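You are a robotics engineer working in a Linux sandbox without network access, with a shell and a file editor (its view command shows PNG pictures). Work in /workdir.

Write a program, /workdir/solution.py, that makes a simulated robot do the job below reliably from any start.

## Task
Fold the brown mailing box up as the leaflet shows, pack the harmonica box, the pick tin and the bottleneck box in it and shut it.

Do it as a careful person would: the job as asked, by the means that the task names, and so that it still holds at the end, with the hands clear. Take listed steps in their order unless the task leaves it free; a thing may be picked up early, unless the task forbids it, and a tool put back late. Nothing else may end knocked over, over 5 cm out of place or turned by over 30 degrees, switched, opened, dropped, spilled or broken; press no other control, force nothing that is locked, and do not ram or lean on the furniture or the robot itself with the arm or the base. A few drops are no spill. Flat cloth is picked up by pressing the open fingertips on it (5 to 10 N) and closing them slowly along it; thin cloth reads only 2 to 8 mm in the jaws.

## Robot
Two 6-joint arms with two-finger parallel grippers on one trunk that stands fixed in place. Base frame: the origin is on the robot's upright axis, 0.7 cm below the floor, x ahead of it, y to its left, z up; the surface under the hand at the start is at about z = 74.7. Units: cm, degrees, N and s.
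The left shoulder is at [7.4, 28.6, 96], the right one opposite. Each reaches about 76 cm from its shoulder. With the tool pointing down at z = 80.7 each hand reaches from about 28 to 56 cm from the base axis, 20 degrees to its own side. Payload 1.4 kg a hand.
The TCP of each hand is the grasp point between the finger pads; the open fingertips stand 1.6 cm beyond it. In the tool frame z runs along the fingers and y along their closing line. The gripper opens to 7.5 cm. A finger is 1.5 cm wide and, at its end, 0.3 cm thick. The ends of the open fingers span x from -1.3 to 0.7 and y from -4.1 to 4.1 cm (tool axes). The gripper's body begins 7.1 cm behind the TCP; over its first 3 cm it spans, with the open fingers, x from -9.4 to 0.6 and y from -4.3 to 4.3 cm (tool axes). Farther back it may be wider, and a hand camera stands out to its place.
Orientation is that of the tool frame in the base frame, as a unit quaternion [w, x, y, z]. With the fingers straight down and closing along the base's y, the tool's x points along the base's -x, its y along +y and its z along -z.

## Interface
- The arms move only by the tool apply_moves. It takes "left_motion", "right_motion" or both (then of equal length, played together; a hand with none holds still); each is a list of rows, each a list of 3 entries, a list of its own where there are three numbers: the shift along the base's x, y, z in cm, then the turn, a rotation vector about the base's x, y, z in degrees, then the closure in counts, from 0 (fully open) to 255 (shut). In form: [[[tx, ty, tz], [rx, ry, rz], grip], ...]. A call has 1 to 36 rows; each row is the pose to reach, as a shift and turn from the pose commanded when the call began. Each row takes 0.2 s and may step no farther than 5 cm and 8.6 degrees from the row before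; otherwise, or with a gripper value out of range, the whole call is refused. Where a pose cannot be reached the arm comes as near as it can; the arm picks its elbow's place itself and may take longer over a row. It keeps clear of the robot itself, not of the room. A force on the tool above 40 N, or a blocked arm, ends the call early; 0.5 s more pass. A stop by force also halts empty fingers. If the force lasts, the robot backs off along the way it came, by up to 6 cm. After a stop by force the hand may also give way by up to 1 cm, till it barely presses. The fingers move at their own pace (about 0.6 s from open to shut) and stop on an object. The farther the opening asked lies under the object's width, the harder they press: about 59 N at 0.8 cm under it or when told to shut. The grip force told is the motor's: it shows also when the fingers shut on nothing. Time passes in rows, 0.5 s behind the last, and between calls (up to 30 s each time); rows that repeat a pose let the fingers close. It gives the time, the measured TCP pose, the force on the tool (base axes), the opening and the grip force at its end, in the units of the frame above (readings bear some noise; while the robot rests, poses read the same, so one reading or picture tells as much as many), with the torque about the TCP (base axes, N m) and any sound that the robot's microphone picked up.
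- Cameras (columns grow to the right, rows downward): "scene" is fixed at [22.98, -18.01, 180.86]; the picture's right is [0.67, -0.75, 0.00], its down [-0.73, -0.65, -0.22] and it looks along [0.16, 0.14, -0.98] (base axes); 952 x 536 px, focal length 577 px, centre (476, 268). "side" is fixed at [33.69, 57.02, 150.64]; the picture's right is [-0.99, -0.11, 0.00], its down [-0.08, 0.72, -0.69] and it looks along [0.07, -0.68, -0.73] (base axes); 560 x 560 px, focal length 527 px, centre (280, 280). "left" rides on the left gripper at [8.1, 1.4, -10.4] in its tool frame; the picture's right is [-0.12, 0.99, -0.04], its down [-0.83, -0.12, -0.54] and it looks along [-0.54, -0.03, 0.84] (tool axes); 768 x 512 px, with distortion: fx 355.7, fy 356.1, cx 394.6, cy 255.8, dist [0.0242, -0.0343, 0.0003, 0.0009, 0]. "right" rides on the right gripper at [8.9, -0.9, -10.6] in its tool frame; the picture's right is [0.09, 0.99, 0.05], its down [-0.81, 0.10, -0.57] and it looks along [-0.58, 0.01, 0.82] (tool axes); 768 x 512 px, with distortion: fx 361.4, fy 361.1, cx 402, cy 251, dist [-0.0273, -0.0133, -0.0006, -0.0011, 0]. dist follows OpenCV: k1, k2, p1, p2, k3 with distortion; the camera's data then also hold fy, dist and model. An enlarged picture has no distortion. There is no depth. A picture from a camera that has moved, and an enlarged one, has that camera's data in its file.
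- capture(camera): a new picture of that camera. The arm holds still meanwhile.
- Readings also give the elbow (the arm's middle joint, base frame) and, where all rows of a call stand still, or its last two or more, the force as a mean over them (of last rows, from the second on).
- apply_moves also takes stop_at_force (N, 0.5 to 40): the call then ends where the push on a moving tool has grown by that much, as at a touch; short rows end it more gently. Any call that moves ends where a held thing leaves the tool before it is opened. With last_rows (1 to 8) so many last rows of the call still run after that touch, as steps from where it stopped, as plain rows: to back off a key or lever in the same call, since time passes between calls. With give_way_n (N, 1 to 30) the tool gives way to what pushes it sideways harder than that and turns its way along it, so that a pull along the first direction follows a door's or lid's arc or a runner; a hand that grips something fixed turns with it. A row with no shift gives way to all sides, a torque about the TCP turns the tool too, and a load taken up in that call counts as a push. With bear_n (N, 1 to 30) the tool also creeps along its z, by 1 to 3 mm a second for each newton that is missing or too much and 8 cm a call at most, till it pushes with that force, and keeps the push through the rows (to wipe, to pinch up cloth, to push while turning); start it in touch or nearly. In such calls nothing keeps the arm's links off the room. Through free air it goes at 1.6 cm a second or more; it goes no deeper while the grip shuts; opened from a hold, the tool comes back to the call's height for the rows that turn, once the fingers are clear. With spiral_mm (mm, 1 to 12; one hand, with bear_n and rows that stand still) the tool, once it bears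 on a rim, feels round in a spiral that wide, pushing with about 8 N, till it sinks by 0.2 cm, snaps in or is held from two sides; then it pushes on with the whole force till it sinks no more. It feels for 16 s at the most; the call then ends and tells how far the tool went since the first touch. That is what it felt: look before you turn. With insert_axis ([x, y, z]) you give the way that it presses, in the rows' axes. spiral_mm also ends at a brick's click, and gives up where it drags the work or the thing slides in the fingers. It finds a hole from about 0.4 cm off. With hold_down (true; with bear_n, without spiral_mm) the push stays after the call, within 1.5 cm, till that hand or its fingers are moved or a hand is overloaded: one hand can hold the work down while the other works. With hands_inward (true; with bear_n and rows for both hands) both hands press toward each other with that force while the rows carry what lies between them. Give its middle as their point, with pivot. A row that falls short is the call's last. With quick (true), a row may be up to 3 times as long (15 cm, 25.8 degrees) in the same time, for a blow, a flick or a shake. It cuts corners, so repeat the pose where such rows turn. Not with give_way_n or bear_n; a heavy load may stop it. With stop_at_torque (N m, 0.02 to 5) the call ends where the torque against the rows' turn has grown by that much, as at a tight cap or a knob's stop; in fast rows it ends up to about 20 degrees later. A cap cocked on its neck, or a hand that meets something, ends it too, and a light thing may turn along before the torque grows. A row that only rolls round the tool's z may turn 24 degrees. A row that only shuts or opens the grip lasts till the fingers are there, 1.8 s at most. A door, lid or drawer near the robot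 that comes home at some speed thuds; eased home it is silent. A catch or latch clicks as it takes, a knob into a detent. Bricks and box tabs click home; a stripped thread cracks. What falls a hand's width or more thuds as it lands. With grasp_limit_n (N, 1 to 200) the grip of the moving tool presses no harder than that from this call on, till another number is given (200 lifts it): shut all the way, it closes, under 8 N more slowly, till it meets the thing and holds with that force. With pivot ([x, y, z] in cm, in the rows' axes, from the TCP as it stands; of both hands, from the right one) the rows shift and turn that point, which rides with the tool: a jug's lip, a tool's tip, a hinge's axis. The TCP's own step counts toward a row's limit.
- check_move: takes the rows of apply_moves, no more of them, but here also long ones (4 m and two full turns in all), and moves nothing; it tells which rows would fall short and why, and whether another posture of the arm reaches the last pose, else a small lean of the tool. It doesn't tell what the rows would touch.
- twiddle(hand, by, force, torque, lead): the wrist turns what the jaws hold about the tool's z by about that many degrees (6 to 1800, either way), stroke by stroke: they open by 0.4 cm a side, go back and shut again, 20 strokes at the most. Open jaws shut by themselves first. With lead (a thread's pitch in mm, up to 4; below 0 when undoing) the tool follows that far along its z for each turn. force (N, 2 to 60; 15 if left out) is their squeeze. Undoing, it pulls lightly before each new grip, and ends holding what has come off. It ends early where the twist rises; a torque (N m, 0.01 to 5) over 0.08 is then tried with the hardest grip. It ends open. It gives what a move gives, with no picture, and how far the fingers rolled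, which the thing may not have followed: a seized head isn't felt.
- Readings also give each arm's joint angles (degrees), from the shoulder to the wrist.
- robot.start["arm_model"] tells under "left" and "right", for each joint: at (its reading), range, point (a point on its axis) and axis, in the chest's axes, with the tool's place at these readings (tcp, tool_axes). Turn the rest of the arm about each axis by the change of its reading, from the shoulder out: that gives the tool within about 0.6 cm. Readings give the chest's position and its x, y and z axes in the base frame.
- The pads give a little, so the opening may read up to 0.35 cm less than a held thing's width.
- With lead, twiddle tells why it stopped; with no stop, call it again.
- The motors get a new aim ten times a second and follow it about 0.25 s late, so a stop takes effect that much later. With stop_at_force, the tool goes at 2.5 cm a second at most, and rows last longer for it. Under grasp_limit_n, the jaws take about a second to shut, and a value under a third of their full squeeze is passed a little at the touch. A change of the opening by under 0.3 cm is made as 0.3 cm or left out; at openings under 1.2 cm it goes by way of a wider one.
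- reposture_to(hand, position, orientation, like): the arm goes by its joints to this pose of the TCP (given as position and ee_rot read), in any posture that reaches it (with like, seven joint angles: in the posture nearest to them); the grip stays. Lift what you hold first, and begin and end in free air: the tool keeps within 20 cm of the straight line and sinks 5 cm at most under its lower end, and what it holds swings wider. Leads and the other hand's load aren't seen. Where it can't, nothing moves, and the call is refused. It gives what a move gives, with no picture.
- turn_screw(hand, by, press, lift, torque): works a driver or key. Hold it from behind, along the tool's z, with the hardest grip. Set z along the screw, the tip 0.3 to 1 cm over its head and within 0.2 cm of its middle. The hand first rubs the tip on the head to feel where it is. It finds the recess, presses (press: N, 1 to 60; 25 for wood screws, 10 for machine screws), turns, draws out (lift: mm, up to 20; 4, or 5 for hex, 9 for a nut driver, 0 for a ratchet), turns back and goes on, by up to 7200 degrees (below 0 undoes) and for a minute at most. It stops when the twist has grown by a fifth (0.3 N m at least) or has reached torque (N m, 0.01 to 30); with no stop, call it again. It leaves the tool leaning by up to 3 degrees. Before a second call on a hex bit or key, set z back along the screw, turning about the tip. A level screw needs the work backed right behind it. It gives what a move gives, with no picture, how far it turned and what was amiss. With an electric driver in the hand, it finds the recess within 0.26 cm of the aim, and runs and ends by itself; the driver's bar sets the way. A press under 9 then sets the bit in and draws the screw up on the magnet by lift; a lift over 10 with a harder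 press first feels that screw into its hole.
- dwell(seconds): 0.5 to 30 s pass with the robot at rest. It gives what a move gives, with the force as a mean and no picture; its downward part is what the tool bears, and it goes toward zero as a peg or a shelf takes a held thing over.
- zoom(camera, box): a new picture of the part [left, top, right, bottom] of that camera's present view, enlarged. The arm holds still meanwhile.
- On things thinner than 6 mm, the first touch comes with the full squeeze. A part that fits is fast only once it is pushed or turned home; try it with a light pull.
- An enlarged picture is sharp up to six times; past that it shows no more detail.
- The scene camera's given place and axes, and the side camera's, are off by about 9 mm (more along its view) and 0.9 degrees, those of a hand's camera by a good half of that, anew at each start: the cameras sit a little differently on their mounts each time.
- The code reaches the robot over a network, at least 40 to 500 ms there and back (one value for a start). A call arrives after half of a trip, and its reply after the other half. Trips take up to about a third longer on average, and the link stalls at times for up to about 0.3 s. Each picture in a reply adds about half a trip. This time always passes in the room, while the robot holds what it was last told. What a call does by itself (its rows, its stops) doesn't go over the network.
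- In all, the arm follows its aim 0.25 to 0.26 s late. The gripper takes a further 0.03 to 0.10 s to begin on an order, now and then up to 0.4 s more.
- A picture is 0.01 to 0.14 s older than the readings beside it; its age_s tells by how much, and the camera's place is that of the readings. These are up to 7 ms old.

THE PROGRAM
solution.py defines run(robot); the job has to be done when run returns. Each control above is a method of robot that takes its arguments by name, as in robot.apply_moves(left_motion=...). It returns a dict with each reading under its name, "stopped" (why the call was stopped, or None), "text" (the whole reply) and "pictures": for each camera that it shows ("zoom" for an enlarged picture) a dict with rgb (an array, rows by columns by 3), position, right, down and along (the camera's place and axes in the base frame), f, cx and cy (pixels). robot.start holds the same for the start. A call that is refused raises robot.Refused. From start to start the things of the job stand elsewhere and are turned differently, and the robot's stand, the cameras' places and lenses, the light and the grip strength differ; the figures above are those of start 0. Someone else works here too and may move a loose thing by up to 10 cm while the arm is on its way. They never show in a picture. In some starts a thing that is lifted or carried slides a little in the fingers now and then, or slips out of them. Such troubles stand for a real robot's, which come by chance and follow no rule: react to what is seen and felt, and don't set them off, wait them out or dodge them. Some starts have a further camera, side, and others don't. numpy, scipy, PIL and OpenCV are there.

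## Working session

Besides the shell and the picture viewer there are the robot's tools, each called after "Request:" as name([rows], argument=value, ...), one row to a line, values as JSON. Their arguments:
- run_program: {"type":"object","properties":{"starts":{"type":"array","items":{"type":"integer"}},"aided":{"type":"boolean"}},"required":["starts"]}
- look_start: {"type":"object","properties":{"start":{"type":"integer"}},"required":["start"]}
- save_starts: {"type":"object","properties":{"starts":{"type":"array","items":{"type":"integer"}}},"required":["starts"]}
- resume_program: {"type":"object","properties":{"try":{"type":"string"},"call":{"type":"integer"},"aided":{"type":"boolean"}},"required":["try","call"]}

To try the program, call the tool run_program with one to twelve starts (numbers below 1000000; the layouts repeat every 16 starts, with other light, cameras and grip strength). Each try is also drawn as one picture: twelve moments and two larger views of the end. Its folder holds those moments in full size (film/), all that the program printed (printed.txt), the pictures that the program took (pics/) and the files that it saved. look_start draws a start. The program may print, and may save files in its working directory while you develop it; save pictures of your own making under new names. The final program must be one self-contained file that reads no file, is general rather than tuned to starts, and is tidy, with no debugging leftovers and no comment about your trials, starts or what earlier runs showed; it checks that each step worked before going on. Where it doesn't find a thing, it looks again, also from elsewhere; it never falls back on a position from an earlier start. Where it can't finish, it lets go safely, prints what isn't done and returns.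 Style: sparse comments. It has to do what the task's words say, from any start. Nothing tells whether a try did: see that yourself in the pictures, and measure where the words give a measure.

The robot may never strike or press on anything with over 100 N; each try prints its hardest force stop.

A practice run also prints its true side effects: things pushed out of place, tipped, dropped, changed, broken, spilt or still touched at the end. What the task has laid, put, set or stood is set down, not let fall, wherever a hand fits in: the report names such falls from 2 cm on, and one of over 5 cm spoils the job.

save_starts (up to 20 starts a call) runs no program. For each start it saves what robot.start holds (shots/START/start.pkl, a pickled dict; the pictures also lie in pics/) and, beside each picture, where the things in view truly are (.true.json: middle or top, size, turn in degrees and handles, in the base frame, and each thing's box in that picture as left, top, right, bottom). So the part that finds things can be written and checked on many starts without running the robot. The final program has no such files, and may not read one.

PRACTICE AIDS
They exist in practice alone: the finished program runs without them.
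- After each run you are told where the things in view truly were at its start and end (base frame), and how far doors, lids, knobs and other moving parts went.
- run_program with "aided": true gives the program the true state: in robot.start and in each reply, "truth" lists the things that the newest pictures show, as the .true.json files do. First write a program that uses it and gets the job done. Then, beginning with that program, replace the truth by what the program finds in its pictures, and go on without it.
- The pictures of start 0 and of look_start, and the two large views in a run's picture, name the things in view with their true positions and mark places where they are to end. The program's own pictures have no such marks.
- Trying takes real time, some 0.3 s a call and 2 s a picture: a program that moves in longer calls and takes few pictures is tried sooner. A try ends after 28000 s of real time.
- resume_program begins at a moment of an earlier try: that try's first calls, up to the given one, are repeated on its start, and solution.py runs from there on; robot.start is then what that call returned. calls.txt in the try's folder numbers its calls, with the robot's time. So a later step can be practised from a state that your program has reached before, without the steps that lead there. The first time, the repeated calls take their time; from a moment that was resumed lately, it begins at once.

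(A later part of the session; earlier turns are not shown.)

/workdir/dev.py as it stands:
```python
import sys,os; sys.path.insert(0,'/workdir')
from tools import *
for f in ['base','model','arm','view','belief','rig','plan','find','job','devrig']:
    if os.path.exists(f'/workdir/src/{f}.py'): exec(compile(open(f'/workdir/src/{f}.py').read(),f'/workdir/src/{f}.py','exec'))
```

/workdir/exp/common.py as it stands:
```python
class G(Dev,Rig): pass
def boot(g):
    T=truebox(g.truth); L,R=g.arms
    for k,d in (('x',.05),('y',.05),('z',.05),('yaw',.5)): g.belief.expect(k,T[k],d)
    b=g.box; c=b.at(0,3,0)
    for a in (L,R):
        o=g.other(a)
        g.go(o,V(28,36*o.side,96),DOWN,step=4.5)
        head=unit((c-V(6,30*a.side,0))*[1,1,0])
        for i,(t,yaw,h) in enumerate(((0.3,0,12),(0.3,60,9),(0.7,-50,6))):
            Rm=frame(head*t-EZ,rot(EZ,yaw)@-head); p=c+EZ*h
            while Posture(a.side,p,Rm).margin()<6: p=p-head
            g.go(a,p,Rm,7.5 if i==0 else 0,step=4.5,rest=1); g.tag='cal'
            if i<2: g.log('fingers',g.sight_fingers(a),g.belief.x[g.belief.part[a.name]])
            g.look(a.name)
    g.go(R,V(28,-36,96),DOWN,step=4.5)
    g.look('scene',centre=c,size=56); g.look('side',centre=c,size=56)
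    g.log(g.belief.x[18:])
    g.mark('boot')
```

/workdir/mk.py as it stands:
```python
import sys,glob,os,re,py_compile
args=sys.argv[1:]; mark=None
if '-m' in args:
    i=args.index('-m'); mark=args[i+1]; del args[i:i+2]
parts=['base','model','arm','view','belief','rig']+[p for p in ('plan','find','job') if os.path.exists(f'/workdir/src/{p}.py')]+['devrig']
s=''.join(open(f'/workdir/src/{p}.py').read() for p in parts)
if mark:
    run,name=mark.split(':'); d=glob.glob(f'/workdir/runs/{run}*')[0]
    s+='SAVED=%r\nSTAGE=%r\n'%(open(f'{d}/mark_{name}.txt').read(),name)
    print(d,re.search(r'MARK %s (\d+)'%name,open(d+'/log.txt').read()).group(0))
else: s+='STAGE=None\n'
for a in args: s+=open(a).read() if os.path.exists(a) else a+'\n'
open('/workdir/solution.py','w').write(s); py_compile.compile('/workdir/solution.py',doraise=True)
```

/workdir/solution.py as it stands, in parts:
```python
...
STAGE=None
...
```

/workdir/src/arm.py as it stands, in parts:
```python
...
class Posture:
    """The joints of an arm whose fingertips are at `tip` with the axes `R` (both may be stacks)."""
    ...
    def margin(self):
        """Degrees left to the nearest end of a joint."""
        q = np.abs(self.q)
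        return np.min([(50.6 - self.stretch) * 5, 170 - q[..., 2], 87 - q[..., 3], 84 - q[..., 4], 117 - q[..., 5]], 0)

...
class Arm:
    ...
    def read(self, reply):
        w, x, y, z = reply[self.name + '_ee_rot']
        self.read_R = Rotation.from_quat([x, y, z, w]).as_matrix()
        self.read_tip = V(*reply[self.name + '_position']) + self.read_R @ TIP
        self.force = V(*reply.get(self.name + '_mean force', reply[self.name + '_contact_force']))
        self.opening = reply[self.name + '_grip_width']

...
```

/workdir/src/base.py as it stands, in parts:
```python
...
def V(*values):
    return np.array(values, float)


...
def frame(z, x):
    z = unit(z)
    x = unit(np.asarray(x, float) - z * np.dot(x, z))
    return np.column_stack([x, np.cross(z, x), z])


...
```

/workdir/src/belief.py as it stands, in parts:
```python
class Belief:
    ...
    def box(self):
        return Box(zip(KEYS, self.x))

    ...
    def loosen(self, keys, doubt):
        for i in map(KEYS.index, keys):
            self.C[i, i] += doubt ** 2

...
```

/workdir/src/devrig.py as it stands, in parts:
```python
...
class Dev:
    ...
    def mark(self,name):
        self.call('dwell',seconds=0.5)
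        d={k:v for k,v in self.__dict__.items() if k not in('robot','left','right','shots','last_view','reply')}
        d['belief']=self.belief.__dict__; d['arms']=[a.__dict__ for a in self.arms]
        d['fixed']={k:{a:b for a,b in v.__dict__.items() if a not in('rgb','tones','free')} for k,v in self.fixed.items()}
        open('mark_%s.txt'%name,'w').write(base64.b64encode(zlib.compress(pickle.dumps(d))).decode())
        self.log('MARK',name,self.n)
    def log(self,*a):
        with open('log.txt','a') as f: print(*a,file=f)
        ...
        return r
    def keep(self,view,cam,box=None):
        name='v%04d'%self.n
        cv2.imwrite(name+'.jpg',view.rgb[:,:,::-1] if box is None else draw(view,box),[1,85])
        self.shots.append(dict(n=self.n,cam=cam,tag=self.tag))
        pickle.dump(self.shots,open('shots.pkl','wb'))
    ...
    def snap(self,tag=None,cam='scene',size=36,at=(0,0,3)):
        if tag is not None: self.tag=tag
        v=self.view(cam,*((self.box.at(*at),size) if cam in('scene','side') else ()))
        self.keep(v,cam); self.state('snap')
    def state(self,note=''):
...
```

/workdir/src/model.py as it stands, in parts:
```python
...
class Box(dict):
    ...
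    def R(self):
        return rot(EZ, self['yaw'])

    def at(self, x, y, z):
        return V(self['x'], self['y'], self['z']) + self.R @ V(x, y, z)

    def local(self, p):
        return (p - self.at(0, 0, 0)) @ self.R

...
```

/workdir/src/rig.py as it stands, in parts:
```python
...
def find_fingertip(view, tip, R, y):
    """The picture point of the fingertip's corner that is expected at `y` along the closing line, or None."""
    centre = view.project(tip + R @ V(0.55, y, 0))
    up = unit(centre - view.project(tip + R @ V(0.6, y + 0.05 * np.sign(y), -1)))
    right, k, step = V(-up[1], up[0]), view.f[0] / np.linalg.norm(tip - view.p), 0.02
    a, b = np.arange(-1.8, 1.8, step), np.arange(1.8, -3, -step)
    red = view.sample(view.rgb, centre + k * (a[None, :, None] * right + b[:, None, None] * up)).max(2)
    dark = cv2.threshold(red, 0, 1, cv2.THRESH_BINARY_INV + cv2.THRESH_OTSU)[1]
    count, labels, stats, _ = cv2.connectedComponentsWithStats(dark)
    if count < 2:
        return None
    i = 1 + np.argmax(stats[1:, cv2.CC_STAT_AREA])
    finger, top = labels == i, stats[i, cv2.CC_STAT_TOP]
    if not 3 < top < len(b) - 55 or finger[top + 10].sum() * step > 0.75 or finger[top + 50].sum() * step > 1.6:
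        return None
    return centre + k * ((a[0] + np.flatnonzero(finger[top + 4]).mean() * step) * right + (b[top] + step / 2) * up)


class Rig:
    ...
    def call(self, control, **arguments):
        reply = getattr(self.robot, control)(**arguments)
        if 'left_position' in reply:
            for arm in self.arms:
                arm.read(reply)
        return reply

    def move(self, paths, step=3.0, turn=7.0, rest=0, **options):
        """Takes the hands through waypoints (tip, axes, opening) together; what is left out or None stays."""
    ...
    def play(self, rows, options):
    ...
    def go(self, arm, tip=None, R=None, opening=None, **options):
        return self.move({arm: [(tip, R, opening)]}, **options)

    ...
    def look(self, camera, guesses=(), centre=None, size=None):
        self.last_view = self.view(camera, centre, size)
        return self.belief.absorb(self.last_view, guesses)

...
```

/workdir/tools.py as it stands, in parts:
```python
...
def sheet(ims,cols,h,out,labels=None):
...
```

```bash
cd /workdir && cat exp/e4.py; ./lg 008; ls runs/008_start4 runs/008_start4/pics | head -120; cat shots/0/pics/*scene.true.json | head -c 5000
```

```text
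def run(robot):
    g=G(robot); L,R=g.arms
    boot(g)
    b=g.box; P=b.at; O=lambda z,x: b.R@frame(z,x)
    RL=O(V(0.2,-0.3,-1),V(-1,0,0))
    g.move({L:[(P(0,4,12),RL),(P(0,4,1.5),)]})
    g.look('left')
    for z in (0.8,0.5,0.2,-0.1,-0.5,-1,-2,-3,-1,0,0.5,1):
        g.go(L,P(0,4,z),rest=2); g.state('z %.1f'%z)
        if z in(-0.5,-3): g.belief2=0; v=g.view('left'); m,B,_=g.belief.prior(v); f=Fit(v,m,B); g.log('   extra shift',v.shift-m[-6:])
    RR=O(V(0.2,0.4,-1),V(-1,0,0))
    g.move({L:[(P(0,20,4),RL),(P(0,20,-1),)],R:[(P(0,-6,4),RR),(P(0,-6,-1),)]},step=2,rest=2); g.snap('pressed')
    T=Box(b,x=36,y=6,yaw=0)
    g.move({L:[(T.at(0,20,-1),T.R@b.R.T@RL)],R:[(T.at(0,-6,-1),T.R@b.R.T@RR)]},step=1,rest=2); g.snap('dragged')
    g.move({a:[(a.tip+EZ*0.3,),(a.tip+EZ*8,)] for a in g.arms}); g.snap('up')
    g.adopt(['x','y'],0.1); g.adopt(['yaw'],1); g.look('left'); g.look('right')
    g.mark('placed')
runs/008_start4
fingers True [-0.19  0.02  0.32  0.73 -0.14 -1.81]
[5] cal l sup 0.77: box 43.3 5.6 -5 (-0.0 +0.0 +0.0 +1)  | L[2.1 3.2 10.6] F[-3 2 -0]
fingers True [ 0.67  1.12  0.84  0.59  0.09 -1.66]
[9] cal l sup 0.33 BAD: box 43.3 5.6 -5 (-0.0 +0.0 +0.0 +0)  | L[-0.1 2.8 8.9] F[7 -3 -1]
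[11] cal l sup 0.62: box 43.3 5.6 -5 (-0.1 +0.0 +0.0 +1)  | L[0.4 3.1 5.5] F[1 -1 -1]
fingers True [-0.02  0.    0.04 -0.13 -0.39 -0.04]
[16] cal r sup 0.81: box 43.3 5.6 -5 (-0.1 +0.0 +0.0 +1)  | R[-1.0 0.5 11.8] F[-1 -2 -1]
fingers True [-0.04  0.36  0.02 -0.16 -0.39 -0.03]
[20] cal r sup 0.83: box 43.3 5.6 -5 (-0.1 +0.0 +0.0 +1)  | R[0.2 2.7 8.4] F[2 4 -0]
[22] cal r sup 0.84: box 43.3 5.6 -5 (-0.1 +0.0 +0.0 +0)  | R[-0.1 3.1 5.5] F[0 -2 -1]
[24] cal s sup 0.76: box 43.3 5.6 -5 (-0.1 +0.0 +0.0 +1) 
[25] cal s sup 0.77: box 43.3 5.6 -5 (-0.1 -0.0 +0.0 +0) 
[ 1.4   3.38 -2.06 -0.81  1.84  1.66  0.05 -0.01  0.24  0.25  0.22  0.06  0.05  0.12 -0.03  0.56 -0.14 -0.23 -0.46  0.5  -0.78  2.57  1.07 -1.23  0.04  0.02  0.25  0.25  0.22  0.04 -0.03  0.03  0.04  0.2   0.1  -0.02
  0.36  0.31  0.74  0.55  0.09 -1.59 -0.1   0.16 -0.03 -0.1  -0.38 -0.08  1.23  0.06 -1.    0.66  0.87  1.58  0.02  0.05 -0.05 -0.43  0.46  0.29]
MARK boot 26
[28] cal l sup 0.78: box 43.3 5.6 -5 (-0.1 -0.0 +0.0 +1)  | L[0.4 4.1 1.8] F[3 -1 -0]
[29] cal z 0.8: box 43.3 5.6 -5 (-0.1 -0.0 +0.0 +1)  | L[0.2 4.1 1.0] F[0 0 1]
[30] cal z 0.5: box 43.3 5.6 -5 (-0.1 -0.0 +0.0 +1)  | L[0.2 4.1 0.8] F[-1 0 2]
[31] cal z 0.2: box 43.3 5.6 -5 (-0.1 -0.0 +0.0 +1)  | L[0.3 4.1 0.5] F[-0 0 2]
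[32] cal z -0.1: box 43.3 5.6 -5 (-0.1 -0.0 +0.0 +1)  | L[0.2 4.1 0.2] F[-1 1 2]
[33] cal z -0.5: box 43.3 5.6 -5 (-0.1 -0.0 +0.0 +1)  | L[0.2 4.1 -0.4] F[-1 1 1]
   extra shift [ 0.16 -0.02  0.24  0.2   0.06  0.03]
[35] cal z -1.0: box 43.3 5.6 -5 (-0.1 -0.0 +0.0 +1)  | L[0.2 4.0 -0.7] F[-0 0 1]
[36] cal z -2.0: box 43.3 5.6 -5 (-0.1 -0.0 +0.0 +1)  | L[0.2 4.0 -1.4] F[1 -0 4]
[37] cal z -3.0: box 43.3 5.6 -5 (-0.1 -0.0 +0.0 +1)  | L[0.2 4.0 -1.5] F[-5 3 10]
   extra shift [ 0.18 -0.32  0.28  0.07  0.01  0.14]
[39] cal z -1.0: box 43.3 5.6 -5 (-0.1 -0.0 +0.0 +1)  | L[0.0 4.0 -1.3] F[3 -1 -2]
[40] cal z 0.0: box 43.3 5.6 -5 (-0.1 -0.0 +0.0 +1)  | L[-0.1 4.1 -0.4] F[0 -0 -2]
[41] cal z 0.5: box 43.3 5.6 -5 (-0.1 -0.0 +0.0 +1)  | L[-0.0 4.1 0.2] F[2 -1 -3]
[42] cal z 1.0: box 43.3 5.6 -5 (-0.1 -0.0 +0.0 +1)  | L[-0.1 4.1 0.5] F[1 -0 -2]
[44] pressed snap: box 43.3 5.7 -5 (-0.1 -0.1 +0.0 +1)  | L[0.2 20.0 -0.6] F[0 0 2] | R[0.4 -5.8 0.1] F[-1 -2 4]
[46] dragged snap: box 40.1 6.5 -8 (+3.1 -0.9 +0.0 +4)  | L[-7.7 19.8 -0.9] F[4 1 -1] | R[-4.6 -5.0 0.3] F[4 1 1]
[48] up snap: box 40.1 6.5 -8 (+3.1 -0.9 +0.0 +4)  | L[-7.9 19.7 6.8] F[-2 -1 -0] | R[-4.6 -5.2 8.0] F[1 0 -3]
[49] up l sup 0.78: box 40.1 6.5 -8 (-0.1 +0.2 +0.1 +0)  | L[-6.1 18.3 6.5] F[-2 -1 -0] | R[-1.0 -6.2 8.0] F[1 0 -3]
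[50] up r sup 0.82: box 40.1 6.5 -8 (-0.1 +0.1 +0.1 +0)  | L[-6.1 18.4 6.6] F[-2 -1 -0] | R[-1.0 -6.0 8.0] F[1 0 -3]
MARK placed 51
runs/008_start4:
calls.txt
f0005.pkl
f0009.pkl
f0011.pkl
f0016.pkl
f0020.pkl
f0022.pkl
f0024.pkl
f0025.pkl
f0028.pkl
f0049.pkl
f0050.pkl
film
film.png
log.txt
mark_boot.txt
mark_placed.txt
pics
printed.txt
shots.pkl
solution.py
v0005.jpg
v0009.jpg
v0011.jpg
v0016.jpg
v0020.jpg
v0022.jpg
v0024.jpg
v0025.jpg
v0028.jpg
v0044.jpg
v0046.jpg
v0048.jpg
v0049.jpg
v0050.jpg

runs/008_start4/pics:
000_left.json
000_left.png
000_right.json
000_right.png
000_scene.json
000_scene.png
000_side.json
000_side.png
003_left.json
003_left.png
004_zoom.json
004_zoom.png
005_left.json
005_left.png
008_left.json
008_left.png
009_zoom.json
009_zoom.png
010_left.json
010_left.png
013_left.json
013_left.png
017_right.json
017_right.png
018_zoom.json
018_zoom.png
019_right.json
019_right.png
021_right.json
021_right.png
022_zoom.json
022_zoom.png
023_right.json
023_right.png
026_right.json
026_right.png
029_zoom.json
029_zoom.png
030_zoom.json
030_zoom.png
034_left.json
034_left.png
042_left.json
042_left.png
046_left.json
046_left.png
055_zoom.json
055_zoom.png
057_zoom.json
057_zoom.png
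060_zoom.json
060_zoom.png
061_left.json
061_left.png
062_right.json
062_right.png
{"time_s": 0.0, "things": [{"name": "brown mailing box", "centre": [34.9, 9.4, 74.8], "size": [17.3, 18.3, 0.3], "yaw": 156.0, "tilt": 0, "foot_top_z": [74.7, 75.0], "box": [370, 201, 474, 323]}, {"name": "harmonica box", "centre": [46.2, -37.3, 76.8], "size": [11.1, 3.5, 2.5], "yaw": 163.0, "tilt": 0, "foot_top_z": [75.6, 78.1], "box": [615, 357, 682, 408]}, {"name": "brown mailing box inside", "top": [34.8, 9.3, 75.0], "size": [14.6, 14.6], "yaw": 156.0}, {"name": "pick tin", "centre": [47.4, -28.8, 76.6], "size": [5.4, 5.4, 2.1], "yaw": -151.0, "tilt": 0, "foot_top_z": [75.6, 77.7], "box": [599, 330, 631, 360]}, {"name": "bottleneck box", "centre": [53.7, -25.1, 77.2], "size": [7.7, 3.2, 3.2], "yaw": 112.0, "tilt": 0, "foot_top_z": [75.6, 78.8], "box": [596, 288, 646, 322]}, {"name": "brown mailing box back wall", "centre": [30.0, -1.2, 74.8], "moves": "turns", "axis": [-0.91, 0.41, 0.0], "pivot": [31.1, 1.1, 74.8], "now": -0.0, "shut_open": [90.0, 0.0], "box": [388, 286, 485, 349]}, {"name": "brown mailing box right back ear", "centre": [19.8, 3.4, 74.8], "handles": [[19.3, 1.3, 74.8]], "moves": "turns", "axis": [-0.91, 0.41, 0.0], "pivot": [21.0, 6.1, 74.8], "now": 0.0, "shut_open": [90.0, 0.0], "box": [362, 322, 397, 359]}, {"name": "teal band t-shirt", "centre": [22.8, -57.7, 77.9], "corners": [[26.1, -70.0, 75.5], [32.1, -63.3, 74.8], [17.0, -47.0, 75.0], [13.4, -51.4, 75.0]], "top_z": 85.8, "own_corners": [[14.9, -57.2, 74.8], [22.2, -57.3, 74.8], [26.5, -68.1, 74.8], [18.3, -49.4, 74.8]], "lies_open": 0.2, "neck": [30.8, -61.0, 75.2], "box": [612, 517, 676, 536]}, {"name": "brown mailing box right side", "centre": [24.7, 14.1, 74.8], "moves": "turns", "axis": [0.41, 0.91, 0.0], "pivot":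 [27.0, 13.0, 74.8], "now": 0.0, "shut_open": [90.0, 0.0], "box": [328, 248, 387, 333]}, {"name": "brown mailing box lid", "centre": [25.4, -11.4, 74.8], "moves": "turns", "axis": [-0.91, 0.41, 0.0], "pivot": [29.0, -3.5, 74.8], "now": 0.0, "shut_open": [90.0, 0.0], "box": [400, 312, 522, 434]}, {"name": "brown mailing box right lid wing", "centre": [16.0, -7.5, 74.8], "handles": [[14.1, -8.0, 74.8]], "moves": "turns", "axis": [0.41, 0.91, 0.0], "pivot": [17.9, -8.0, 74.8], "now": 0.0, "shut_open": [90.0, 0.0], "box": [390, 351, 428, 416]}, {"name": "brown mailing box left back ear", "centre": [40.2, -5.8, 74.8], "handles": [[38.4, -7.4, 74.8]], "moves": "turns", "axis": [-0.91, 0.41, 0.0], "pivot": [41.5, -3.2, 74.8], "now": 0.0, "shut_open": [90.0, 0.0], "box": [475, 274, 506, 312]}, {"name": "brown mailing box left side", "centre": [45.1, 4.8, 74.8], "moves": "turns", "axis": [-0.41, -0.91, 0.0], "pivot": [42.7, 5.9, 74.8], "now": 0.0, "shut_open": [90.0, 0.0], "box": [436, 192, 498, 284]}, {"name": "brown mailing box front wall", "centre": [39.7, 20.1, 74.8], "moves": "turns", "axis": [0.91, -0.41, 0.0], "pivot": [38.7, 17.8, 74.8], "now": -0.0, "shut_open": [90.0, 0.0], "box": [342, 178, 436, 225]}, {"name": "brown mailing box right front ear", "centre": [29.5, 24.8, 74.8], "handles": [[30.9, 26.7, 74.8]], "moves": "turns", "axis": [0.91, -0.41, 0.0], "pivot": [28.3, 22.1, 74.8], "now": -0.0, "shut_open": [90.0, 0.0]}, {"name": "brown mailing box left lid wing", "centre": [34.5, -16.0, 74.8], "handles": [[35.4, -17.6, 74.8]], "moves": "turns", "axis": [-0.41, -0.91, 0.0], "pivot": [32.8, -14.8, 74.8], "now": 0.0, "shut_open": [90.0, 0.0], "box": [484, 314, 538, 396]}]}
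```

View /workdir/start0/pics/000_scene.png

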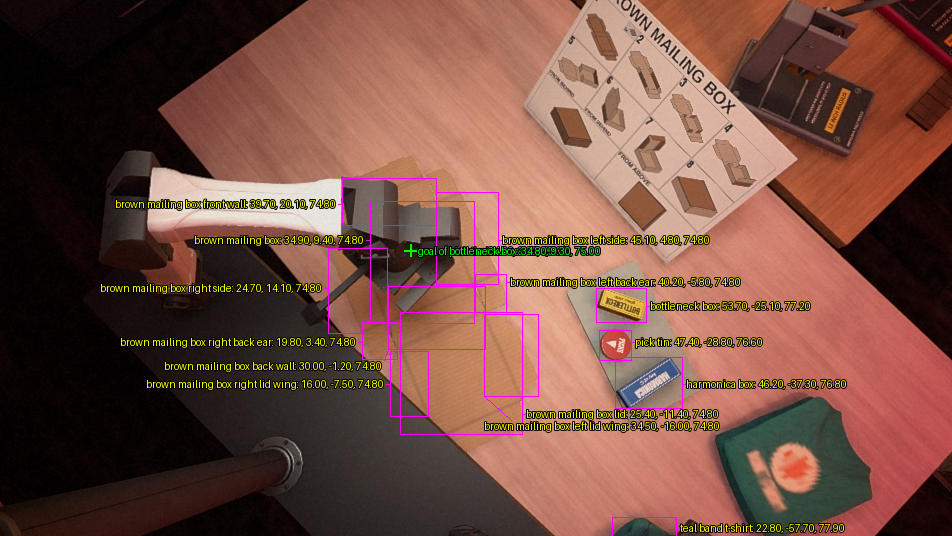

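```bash
cd /workdir && cat > tmp/a.py <<'E'
from dev import *
r='/workdir/runs/008_start4/pics/'
ims=[cv2.imread(r+f+'.png') for f in ['003_left','004_zoom','009_zoom','017_right','018_zoom','022_zoom']]
print([i.shape for i in ims])
sheet(ims,3,340,'tmp/v.png')
E
./py tmp/a.py
```

```text
[(512, 768, 3), (512, 768, 3), (512, 768, 3), (512, 768, 3), (512, 768, 3), (512, 768, 3)]
```

View /workdir/tmp/v.png

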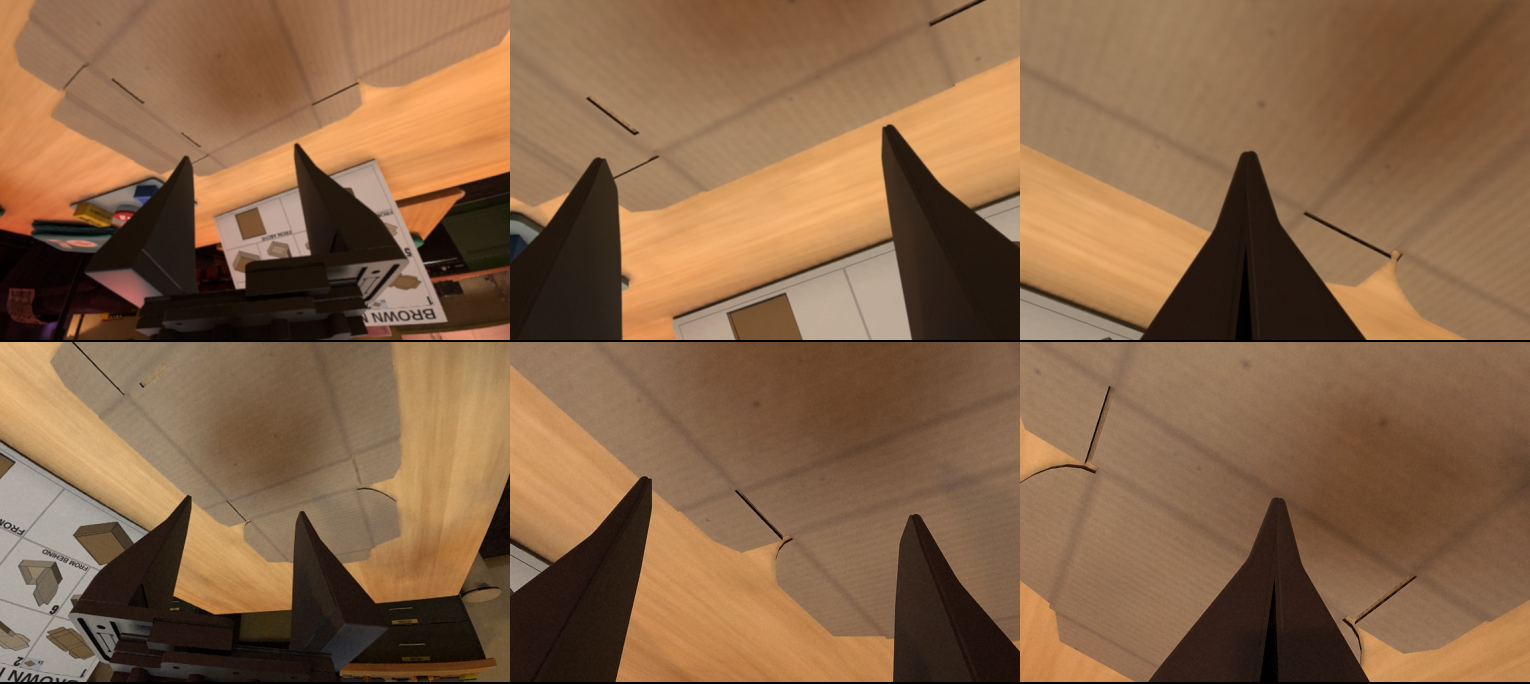

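```bash
cd /workdir && python3 - <<'E'
s=open('src/rig.py').read()
s=s.replace("""    count, labels, stats, _ = cv2.connectedComponentsWithStats(dark)
""","""    dark = cv2.morphologyEx(dark, cv2.MORPH_OPEN, np.ones((11, 7), np.uint8))
    count, labels, stats, _ = cv2.connectedComponentsWithStats(dark)
""")
open('src/rig.py','w').write(s)
E
cat > exp/e5.py <<'E'
def run(robot):
    g=G(robot); L,R=g.arms
    if STAGE is None: boot(g)
    b=g.box; P=b.at; O=lambda z,x: b.R@frame(z,x)
    RL=O(V(0.1,-0.5,-1),V(0,-1,0))
    RR=O(V(0.35,0.1,-1),V(0,-1,0))
    for a,p,r in ((L,P(0,4,0),RL),(R,P(-14,-4,0),RR)): g.log(Posture(a.side,p,r).q,Posture(a.side,p,r).margin())
    g.move({L:[(P(0,5,12),RL,0),(P(0,5,1.5),),(P(0,5,-1.5),)],R:[(P(-15,-4,12),RR,0),(P(-15,-4,1.5),),(P(-15,-4,1),)]},rest=1)
    g.tag='edge'; g.look('right')
    for z in (0.5,0.1,-0.3): g.go(R,P(-15,-4,z),rest=2); g.state('z %.1f'%z)
    for x,z in ((-14,-.2),(-13.5,-.2),(-13,-.1),(-12.5,0),(-12.5,.5),(-12.5,1),(-12.3,1.5),(-12,2),(-11,2.5),(-10,3),(-9,3)):
        g.go(R,P(x,-4,z),rest=2); g.snap('p %.1f %.1f'%(x,z),'right')
    g.go(R,P(-15,-4,3),rest=2); g.snap('rel','right')
    g.call('dwell',seconds=10); g.snap('rel10','right')
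    g.mark('one')
E
python3 mk.py exp/common.py exp/e5.py
```

```text
(no output)
```

Request:
run_program(starts=[4], aided=true)

```text
start 4: the program ran to its end; ended at 83 s after 58 calls; force stops 0; side effects: wj box is still touched; picture: runs/009_start4/film.png
truly, at the start (base frame, cm): brown mailing box middle [43.3, 5.6, 73.6], turned -5.0 degrees; harmonica box middle [54.2, -22.6, 75.6], turned -37.0 degrees; brown mailing box inside top [43.3, 5.8, 73.8], turned -5.0 degrees; pick tin middle [53.0, -32.1, 75.4], turned 121.0 degrees; bottleneck box middle [48.2, -37.4, 75.8], turned 154.0 degrees; brown mailing box left side middle [32.1, 6.5, 73.6], turned to 0.0 degrees (shut 90.0, open 0.0); brown mailing box left front ear middle [31.1, -5.2, 73.6], turned to -0.0 degrees (shut 90.0, open 0.0); brown mailing box front wall middle [42.3, -6.1, 73.6], turned to -0.0 degrees (shut 90.0, open 0.0); brown mailing box left back ear middle [33.1, 18.2, 73.6], turned to 0.0 degrees (shut 90.0, open 0.0); brown mailing box wall top middle [42.1, -8.9, 73.6], turned to -0.0 degrees (shut 90.0, open 0.0); brown mailing box inner wall middle [41.8, -11.8, 73.6], turned to -0.0 degrees (shut 90.0, open 0.0); brown mailing box back wall middle [44.2, 17.3, 73.6], turned to -0.0 degrees (shut 90.0, open 0.0); brown mailing box right side middle [54.4, 4.7, 73.6], turned to 0.0 degrees (shut 90.0, open 0.0); brown mailing box right front ear middle [53.5, -7.0, 73.6], turned to -0.0 degrees (shut 90.0, open 0.0); brown mailing box left lid wing middle [35.0, 29.6, 73.6], turned to 0.0 degrees (shut 90.0, open 0.0); order board middle [53.0, -30.1, 73.9], turned -13.0 degrees
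truly, at the end (base frame, cm): brown mailing box middle [44.1, 5.0, 73.6], turned -3.0 degrees; harmonica box middle [54.2, -22.6, 75.6], turned -37.0 degrees; brown mailing box inside top [44.1, 5.2, 73.8], turned -3.0 degrees; pick tin middle [53.0, -32.1, 75.4], turned 121.0 degrees; bottleneck box middle [48.2, -37.4, 75.8], turned 154.0 degrees; brown mailing box back wall middle [44.8, 16.7, 73.6], turned to 0.0 degrees (shut 90.0, open 0.0); brown mailing box left side middle [32.9, 5.6, 73.6], turned to 0.0 degrees (shut 90.0, open 0.0); brown mailing box left front ear middle [32.3, -6.1, 73.6], turned to 0.0 degrees (shut 90.0, open 0.0); brown mailing box right side middle [55.3, 4.4, 73.6], turned to 0.0 degrees (shut 90.0, open 0.0); brown mailing box right back ear middle [55.9, 16.0, 73.6], turned to 0.0 degrees (shut 90.0, open 0.0); brown mailing box left back ear middle [33.6, 17.3, 73.6], turned to 0.0 degrees (shut 90.0, open 0.0); brown mailing box lid middle [45.4, 27.9, 73.6], turned to -0.0 degrees (shut 90.0, open 0.0); brown mailing box front wall middle [43.5, -6.7, 73.6], turned to 0.0 degrees (shut 90.0, open 0.0); brown mailing box wall top middle [43.3, -9.6, 73.6], turned to 0.0 degrees (shut 90.0, open 0.0); brown mailing box right lid wing middle [55.6, 27.7, 73.6], turned to 0.0 degrees (shut 90.0, open 0.0); brown mailing box right front ear middle [54.6, -7.4, 73.6], turned to 0.0 degrees (shut 90.0, open 0.0)
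truly, parts that move: brown mailing box left side turns from 90 (shut) to 0 (open) degrees: 0 at the start, 0 to 0 on the way, 0 at the end; brown mailing box left front ear turns from 90 (shut) to 0 (open) degrees: -0 at the start, -0 to -0 on the way, 0 at the end; brown mailing box front wall turns from 90 (shut) to 0 (open) degrees: -0 at the start, -0 to -0 on the way, 0 at the end; brown mailing box left back ear turns from 90 (shut) to 0 (open) degrees: 0 at the start, 0 to 0 on the way, 0 at the end; brown mailing box wall top turns from 90 (shut) to 0 (open) degrees: -0 at the start, -0 to -0 on the way, 0 at the end; brown mailing box inner wall turns from 90 (shut) to 0 (open) degrees: -0 at the start, -0 to -0 on the way, -0 at the end; brown mailing box back wall turns from 90 (shut) to 0 (open) degrees: -0 at the start, -0 to -0 on the way, 0 at the end; brown mailing box right side turns from 90 (shut) to 0 (open) degrees: 0 at the start, 0 to 0 on the way, 0 at the end
```

```bash
cd /workdir && ./lg; python3 tools.py -n 'n>27' -c 4 -H 250
```

```text
runs/009_start4
fingers True [-0.17 -0.    0.21 -0.82  0.37  0.38]
[5] cal l sup 0.83: box 43.3 5.6 -5 (-0.0 -0.0 -0.0 +0)  | L[-0.0 3.5 12.0] F[3 -1 -0]
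fingers True [ 0.21  0.19  0.37 -0.84  0.4   0.38]
[9] cal l sup 0.81: box 43.3 5.6 -5 (-0.0 -0.0 +0.0 +0)  | L[-0.2 2.8 8.7] F[1 -1 -1]
[11] cal l sup 0.85: box 43.3 5.6 -5 (-0.0 +0.0 +0.0 +0)  | L[0.2 3.3 5.6] F[1 -1 -1]
fingers True [ 0.01 -0.   -0.   -0.12 -0.4   0.02]
[16] cal r sup 0.82: box 43.3 5.6 -5 (-0.0 -0.0 +0.0 +0)  | R[-1.1 0.5 11.9] F[-3 -3 -1]
fingers True [-0.02  0.39 -0.04 -0.11 -0.4   0.06]
[20] cal r sup 0.81: box 43.3 5.6 -5 (-0.0 -0.0 +0.0 +0)  | R[0.3 2.7 8.5] F[-6 -6 -1]
[22] cal r sup 0.83: box 43.3 5.6 -5 (-0.0 -0.0 +0.0 +0)  | R[-0.2 3.1 5.5] F[-1 -2 -1]
[24] cal s sup 0.76: box 43.3 5.6 -5 (-0.0 -0.0 +0.0 +0) 
[25] cal s sup 0.84: box 43.3 5.6 -5 (-0.0 -0.0 +0.0 +0) 
[ 1.01  0.59 -0.75  1.45  1.76  1.93  0.03  0.03  0.24  0.25  0.22  0.04 -0.01 -0.   -0.01  0.22 -0.02 -0.11 -0.43  0.4  -0.73  2.57  1.18 -0.98  0.04  0.02  0.25  0.25  0.22  0.04 -0.06  0.04  0.03  0.19  0.13  0.01
  0.16 -0.23  0.34 -0.75  0.41  0.28 -0.1   0.17 -0.08 -0.06 -0.4   0.01  1.23  0.06 -1.24  0.62  0.8   1.56  0.1   0.01 -0.25 -0.18  0.47  0.29]
MARK boot 26
[-12.89  45.14 108.87  16.35 -25.36 -98.98] 18.021970285082176
[ 64.45  41.99 105.27  20.45 -15.91 -23.45] 64.72660836791417
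[28] edge r sup 0.87: box 43.7 5.1 -5 (-0.5 +0.5 +0.0 +0)  | L[0.6 4.5 0.1] F[-1 1 7] | R[-15.1 -4.0 1.2] F[-0 -0 0]
[29] edge z 0.5: box 43.7 5.1 -5 (-0.5 +0.5 +0.0 +0)  | L[0.7 4.5 0.0] F[-2 1 7] | R[-15.1 -4.0 0.6] F[0 -1 1]
[30] edge z 0.1: box 43.7 5.1 -5 (-0.5 +0.5 +0.0 +0)  | L[0.7 4.5 0.1] F[-2 1 7] | R[-15.1 -4.0 0.2] F[-0 -2 1]
[31] edge z -0.3: box 43.7 5.1 -5 (-0.5 +0.5 +0.0 +0)  | L[0.7 4.5 0.1] F[-2 1 7] | R[-15.1 -4.0 0.2] F[-1 -0 3]
[33] p -14.0 -0.2 snap: box 43.7 5.1 -5 (-0.5 +0.5 +0.0 +0)  | L[0.7 4.5 0.1] F[-3 1 6] | R[-14.8 -4.1 0.2] F[-4 -3 4]
[35] p -13.5 -0.2 snap: box 43.7 5.1 -5 (-0.5 +0.5 +0.0 +0)  | L[0.7 4.5 0.1] F[-3 1 7] | R[-14.0 -4.2 0.2] F[-1 -2 1]
[37] p -13.0 -0.1 snap: box 43.8 5.1 -4 (-0.6 +0.5 +0.0 -1)  | L[0.7 4.5 0.1] F[-2 1 6] | R[-13.6 -4.2 0.2] F[-2 -3 2]
[39] p -12.5 0.0 snap: box 44.0 5.0 -3 (-0.8 +0.6 +0.0 -2)  | L[0.9 4.5 0.1] F[-2 1 5] | R[-13.3 -4.4 0.1] F[-2 -2 1]
[41] p -12.5 0.5 snap: box 44.1 5.0 -3 (-0.9 +0.6 +0.0 -2)  | L[0.9 4.5 0.1] F[-2 1 5] | R[-13.2 -4.2 0.3] F[-2 -1 -1]
[43] p -12.5 1.0 snap: box 44.1 5.0 -3 (-0.9 +0.6 +0.0 -2)  | L[0.9 4.5 0.1] F[-2 1 5] | R[-13.2 -4.2 0.4] F[-1 1 -3]
[45] p -12.3 1.5 snap: box 44.1 5.0 -3 (-0.9 +0.6 +0.0 -2)  | L[0.9 4.5 0.1] F[-2 1 5] | R[-12.7 -4.0 1.1] F[-1 0 -2]
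[47] p -12.0 2.0 snap: box 44.1 5.0 -3 (-0.9 +0.6 +0.0 -2)  | L[0.9 4.5 0.1] F[-2 1 5] | R[-12.4 -4.0 1.5] F[-0 0 -2]
[49] p -11.0 2.5 snap: box 44.1 5.0 -3 (-0.9 +0.6 +0.0 -2)  | L[0.9 4.5 0.1] F[-2 1 5] | R[-11.1 -4.1 2.1] F[-0 -1 -1]
[51] p -10.0 3.0 snap: box 44.1 5.0 -3 (-0.9 +0.6 +0.0 -2)  | L[0.9 4.5 0.1] F[-2 1 5] | R[-10.1 -4.1 2.7] F[-1 -2 -1]
[53] p -9.0 3.0 snap: box 44.1 5.0 -3 (-0.9 +0.6 +0.0 -2)  | L[0.9 4.5 0.1] F[-2 1 5] | R[-9.0 -4.0 3.1] F[-1 -0 0]
[55] rel snap: box 44.1 5.0 -3 (-0.9 +0.6 +0.0 -2)  | L[0.9 4.5 0.1] F[-1 1 5] | R[-15.0 -4.2 2.8] F[0 2 -1]
[57] rel10 snap: box 44.1 5.0 -3 (-0.9 +0.6 +0.0 -2)  | L[0.9 4.5 0.1] F[-2 1 5] | R[-15.0 -4.2 2.8] F[0 1 -0]
MARK one 58
/workdir/runs/009_start4 14
```

View /workdir/tmp/v.png

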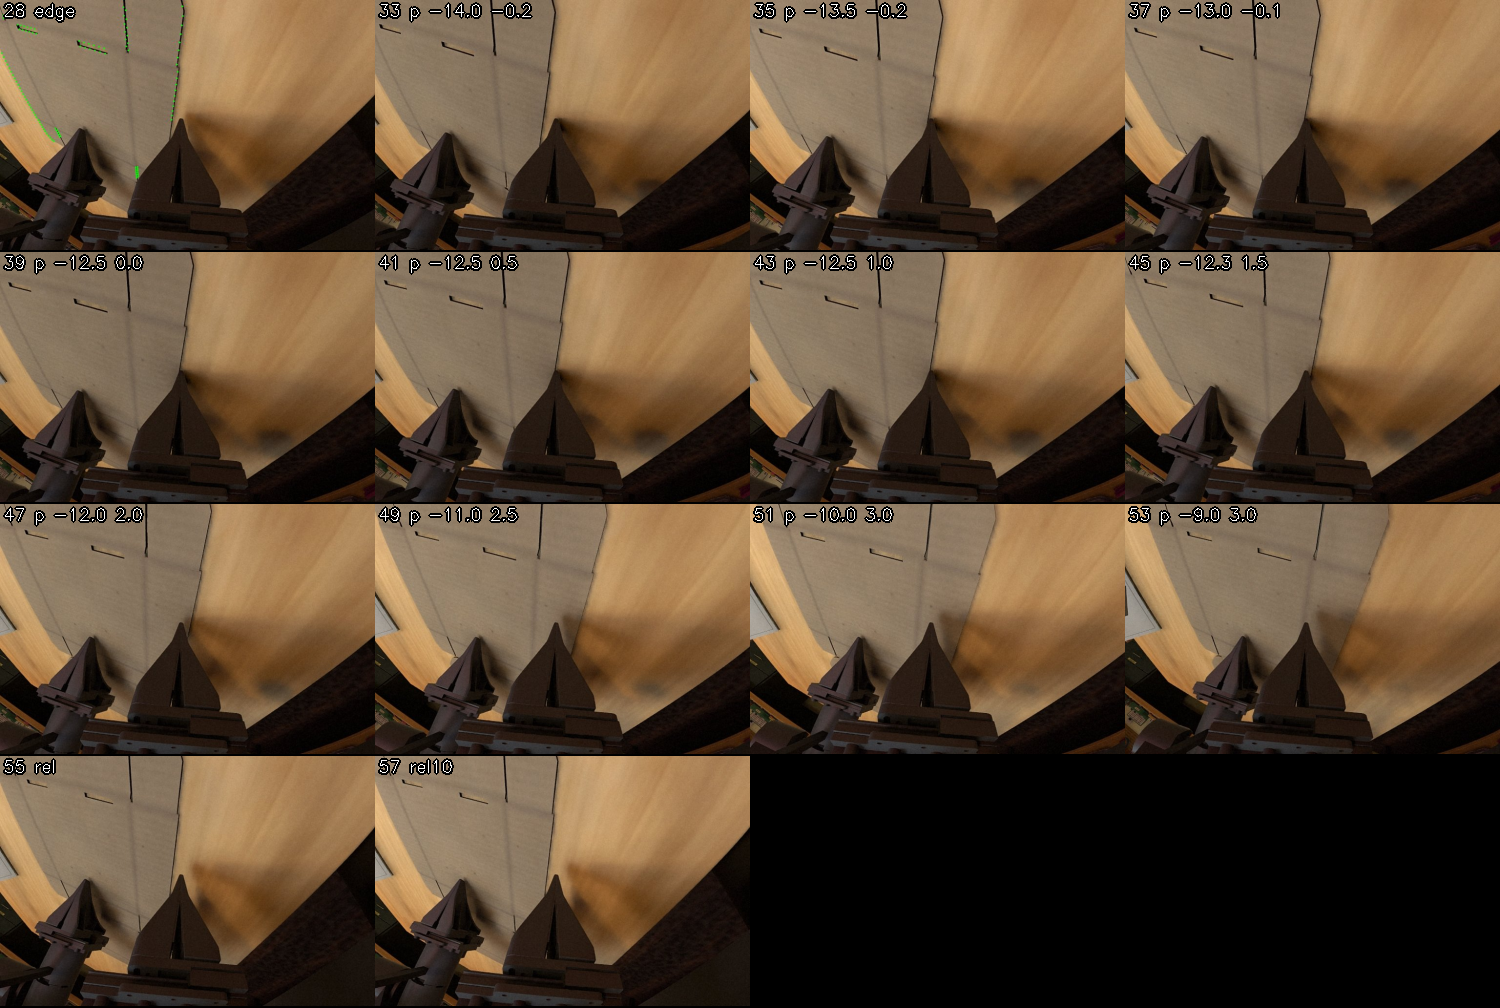

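```bash
cd /workdir && python3 - <<'E'
s=open('src/devrig.py').read()
s=s.replace("""    def keep(self,view""","""    def play(self,rows,options):
        ok=super().play(rows,options); r=self.reply
        with open('moves.pkl','ab') as f: pickle.dump([dict(n=self.n,ok=ok,side=a.side,aim=(a.aim_tip,a.aim_R),read=(a.read_tip,a.read_R),F=r[a.name+'_contact_force'],Fm=a.force,M=r[a.name+'_moment']) for a in self.arms],f)
        return ok
    def keep(self,view""")
open('src/devrig.py','w').write(s)
E
cat > exp/e5.py <<'E'
def run(robot):
    g=G(robot); L,R=g.arms
    if STAGE is None: boot(g)
    b=g.box; P=lambda *a:g.box.at(*a); O=lambda z,x: b.R@frame(z,x)
    RL=O(V(0.0,-0.5,-1),V(-1,0,0))
    RR=O(V(0.6,0.1,-1),V(0,-1,0))
    for a,p,r in ((L,P(3,0,0),RL),(R,P(-14,0,0),RR)): g.log(Posture(a.side,p,r).q,Posture(a.side,p,r).margin())
    g.move({L:[(P(3,0,12),RL,0),(P(3,0,1.5),),(P(2.5,0.5,-2.5),)],R:[(P(-15,0,12),RR,0),(P(-15,0,1.5),),(P(-15,0,1),)]},rest=1)
    g.belief.loosen(['x','y','yaw'],1); g.tag='edge'; g.look('right')
    y=g.box.local(L.tip)[1]
    for z in (0.5,0.1,-0.3): g.go(R,P(-15,y,z),rest=2); g.state('z %.1f'%z)
    for x,z in ((-13.5,-.2),(-12.5,-.1),(-11.5,0),(-11,0),(-11,.5),(-11,1),(-11,1.5),(-11,2),(-10,2.5),(-9,3),(-8,3)):
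        g.go(R,P(x,y,z),rest=2); g.snap('p %.1f %.1f'%(x,z),'right')
    g.go(R,P(-15,-4,3),rest=2); g.snap('rel','right')
    g.call('dwell',seconds=10); g.snap('rel10','right')
    g.mark('one')
E
python3 mk.py -m 009:boot exp/common.py exp/e5.py; head -30 runs/009*/calls.txt | tail -6
```

```text
/workdir/runs/009_start4 MARK boot 26
25 35.8 s zoom
26 37.2 s dwell
27 42.1 s apply_moves
28 42.3 s capture
29 43.9 s apply_moves
30 45.4 s apply_moves
```

Request:
resume_program(try="009_start4", call=26, aided=true)

```text
start 4: the program ran to its end; ended at 83 s after 32 calls; force stops 0; side effects: wj box is still touched; picture: runs/010_start4/film.png
truly, at the start (base frame, cm): brown mailing box middle [43.3, 5.6, 73.6], turned -5.0 degrees; harmonica box middle [54.2, -22.6, 75.6], turned -37.0 degrees; brown mailing box inside top [43.3, 5.8, 73.8], turned -5.0 degrees; pick tin middle [53.0, -32.1, 75.4], turned 121.0 degrees; bottleneck box middle [48.2, -37.4, 75.8], turned 154.0 degrees; brown mailing box left side middle [32.1, 6.5, 73.6], turned to 0.0 degrees (shut 90.0, open 0.0); brown mailing box left front ear middle [31.1, -5.2, 73.6], turned to -0.0 degrees (shut 90.0, open 0.0); brown mailing box front wall middle [42.3, -6.1, 73.6], turned to -0.0 degrees (shut 90.0, open 0.0); brown mailing box left back ear middle [33.1, 18.2, 73.6], turned to 0.0 degrees (shut 90.0, open 0.0); brown mailing box wall top middle [42.1, -8.9, 73.6], turned to -0.0 degrees (shut 90.0, open 0.0); brown mailing box inner wall middle [41.8, -11.8, 73.6], turned to -0.0 degrees (shut 90.0, open 0.0); brown mailing box back wall middle [44.2, 17.3, 73.6], turned to -0.0 degrees (shut 90.0, open 0.0); brown mailing box right side middle [54.4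, 4.7, 73.6], turned to 0.0 degrees (shut 90.0, open 0.0); brown mailing box right front ear middle [53.5, -7.0, 73.6], turned to -0.0 degrees (shut 90.0, open 0.0); brown mailing box left lid wing middle [35.0, 29.6, 73.6], turned to 0.0 degrees (shut 90.0, open 0.0); order board middle [53.0, -30.1, 73.9], turned -13.0 degrees
truly, at the end (base frame, cm): brown mailing box middle [44.5, 5.2, 73.6], turned -3.0 degrees; harmonica box middle [54.2, -22.6, 75.6], turned -37.0 degrees; brown mailing box inside top [44.5, 5.4, 73.8], turned -3.0 degrees; pick tin middle [53.0, -32.1, 75.4], turned 121.0 degrees; bottleneck box middle [48.2, -37.4, 75.8], turned 154.0 degrees; brown mailing box left side middle [33.3, 5.8, 73.6], turned to -0.0 degrees (shut 90.0, open 0.0); brown mailing box right side middle [55.7, 4.6, 73.6], turned to 0.0 degrees (shut 90.0, open 0.0); brown mailing box left front ear middle [32.6, -5.9, 73.6], turned to 0.0 degrees (shut 90.0, open 0.0); brown mailing box back wall middle [45.1, 16.9, 73.6], turned to 0.0 degrees (shut 90.0, open 0.0); brown mailing box front wall middle [43.8, -6.5, 73.6], turned to 0.0 degrees (shut 90.0, open 0.0); brown mailing box right back ear middle [56.3, 16.2, 73.6], turned to 0.0 degrees (shut 90.0, open 0.0); brown mailing box right front ear middle [55.0, -7.2, 73.6], turned to 0.0 degrees (shut 90.0, open 0.0); brown mailing box wall top middle [43.7, -9.4, 73.6], turned to -0.0 degrees (shut 90.0, open 0.0); brown mailing box left back ear middle [33.9, 17.5, 73.6], turned to 0.0 degrees (shut 90.0, open 0.0); brown mailing box inner wall middle [43.5, -12.2, 73.6], turned to -0.0 degrees (shut 90.0, open 0.0); brown mailing box lid middle [45.7, 28.1, 73.6], turned to -0.0 degrees (shut 90.0, open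 0.0)
truly, parts that move: brown mailing box left side turns from 90 (shut) to 0 (open) degrees: 0 at the start, 0 to 0 on the way, -0 at the end; brown mailing box left front ear turns from 90 (shut) to 0 (open) degrees: -0 at the start, -0 to -0 on the way, 0 at the end; brown mailing box front wall turns from 90 (shut) to 0 (open) degrees: -0 at the start, -0 to -0 on the way, 0 at the end; brown mailing box left back ear turns from 90 (shut) to 0 (open) degrees: 0 at the start, 0 to 0 on the way, 0 at the end; brown mailing box wall top turns from 90 (shut) to 0 (open) degrees: -0 at the start, -0 to -0 on the way, -0 at the end; brown mailing box inner wall turns from 90 (shut) to 0 (open) degrees: -0 at the start, -0 to -0 on the way, -0 at the end; brown mailing box back wall turns from 90 (shut) to 0 (open) degrees: -0 at the start, -0 to -0 on the way, 0 at the end; brown mailing box right side turns from 90 (shut) to 0 (open) degrees: 0 at the start, 0 to 0 on the way, 0 at the end
```

```bash
cd /workdir && ./lg; python3 tools.py -n 'n>27' -c 4 -H 250
```

```text
runs/010_start4
[-20.52  60.17  71.92  40.17 -25.49 -17.53] 27.37144693329352
[ 70.75  48.82  96.68  20.62 -28.35 -19.38] 55.647591757146316
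[28] edge r sup 0.81: box 43.3 5.6 -5 (-0.4 +0.6 +0.0 +0)  | L[3.4 -0.5 -0.2] F[-1 2 8] | R[-14.6 -0.7 1.2] F[-0 -0 1]
[29] edge z 0.5: box 43.3 5.6 -5 (-0.4 +0.6 +0.0 +0)  | L[3.4 -0.5 -0.2] F[-1 2 7] | R[-15.0 -0.7 0.6] F[0 -1 1]
[30] edge z 0.1: box 43.3 5.6 -5 (-0.4 +0.6 +0.0 +0)  | L[3.4 -0.5 -0.2] F[-1 2 8] | R[-15.0 -0.6 0.3] F[-1 -3 2]
[31] edge z -0.3: box 43.3 5.6 -5 (-0.4 +0.6 +0.0 +0)  | L[3.4 -0.5 -0.2] F[-1 1 7] | R[-15.0 -0.6 0.2] F[-1 -3 4]
[33] p -13.5 -0.2 snap: box 43.3 5.6 -5 (-0.4 +0.6 +0.0 +0)  | L[3.5 -0.5 -0.2] F[-1 1 7] | R[-13.8 -0.6 0.3] F[-2 -2 1]
[35] p -12.5 -0.1 snap: box 43.6 5.4 -4 (-0.7 +0.8 +0.0 -1)  | L[3.7 -0.7 -0.2] F[-1 1 6] | R[-13.4 -0.5 0.2] F[-4 -3 2]
[37] p -11.5 0.0 snap: box 43.7 5.4 -4 (-0.8 +0.8 +0.0 -1)  | L[3.8 -0.7 -0.2] F[-1 1 6] | R[-13.3 -0.4 0.2] F[-6 -4 4]
[39] p -11.0 0.0 snap: box 43.9 5.3 -4 (-1.0 +0.9 +0.0 -1)  | L[4.0 -0.7 -0.2] F[-1 1 6] | R[-13.0 -0.3 0.2] F[-6 -2 4]
[41] p -11.0 0.5 snap: box 44.3 5.2 -3 (-1.4 +1.0 +0.0 -2)  | L[4.2 -0.8 -0.2] F[-1 1 7] | R[-12.7 -0.5 0.3] F[-5 -2 1]
[43] p -11.0 1.0 snap: box 44.4 5.2 -3 (-1.5 +1.0 +0.0 -2)  | L[4.3 -0.8 -0.2] F[0 1 6] | R[-12.5 -0.6 0.3] F[-3 1 -1]
[45] p -11.0 1.5 snap: box 44.5 5.2 -3 (-1.6 +1.0 +0.0 -2)  | L[4.3 -0.8 -0.2] F[-0 1 6] | R[-12.5 -0.7 0.4] F[-3 0 -3]
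[47] p -11.0 2.0 snap: box 44.5 5.2 -3 (-1.6 +1.0 +0.0 -2)  | L[4.3 -0.8 -0.2] F[-1 1 7] | R[-11.3 -0.6 1.4] F[0 1 -2]
[49] p -10.0 2.5 snap: box 44.5 5.2 -3 (-1.6 +1.0 +0.0 -2)  | L[4.3 -0.8 -0.2] F[0 1 6] | R[-10.2 -0.5 1.9] F[-0 -0 -1]
[51] p -9.0 3.0 snap: box 44.5 5.2 -3 (-1.6 +1.0 +0.0 -2)  | L[4.3 -0.8 -0.2] F[-1 1 6] | R[-9.2 -0.5 2.5] F[-0 -0 -2]
[53] p -8.0 3.0 snap: box 44.5 5.2 -3 (-1.6 +1.0 +0.0 -2)  | L[4.3 -0.8 -0.2] F[-0 1 6] | R[-8.1 -0.5 2.9] F[-1 -2 0]
[55] rel snap: box 44.5 5.2 -3 (-1.6 +1.0 +0.0 -2)  | L[4.3 -0.8 -0.2] F[0 1 6] | R[-15.0 -4.1 2.7] F[1 4 -1]
[57] rel10 snap: box 44.5 5.2 -3 (-1.6 +1.0 +0.0 -2)  | L[4.3 -0.8 -0.2] F[-0 1 6] | R[-15.0 -4.1 2.7] F[1 2 -1]
MARK one 58
/workdir/runs/010_start4 14
```

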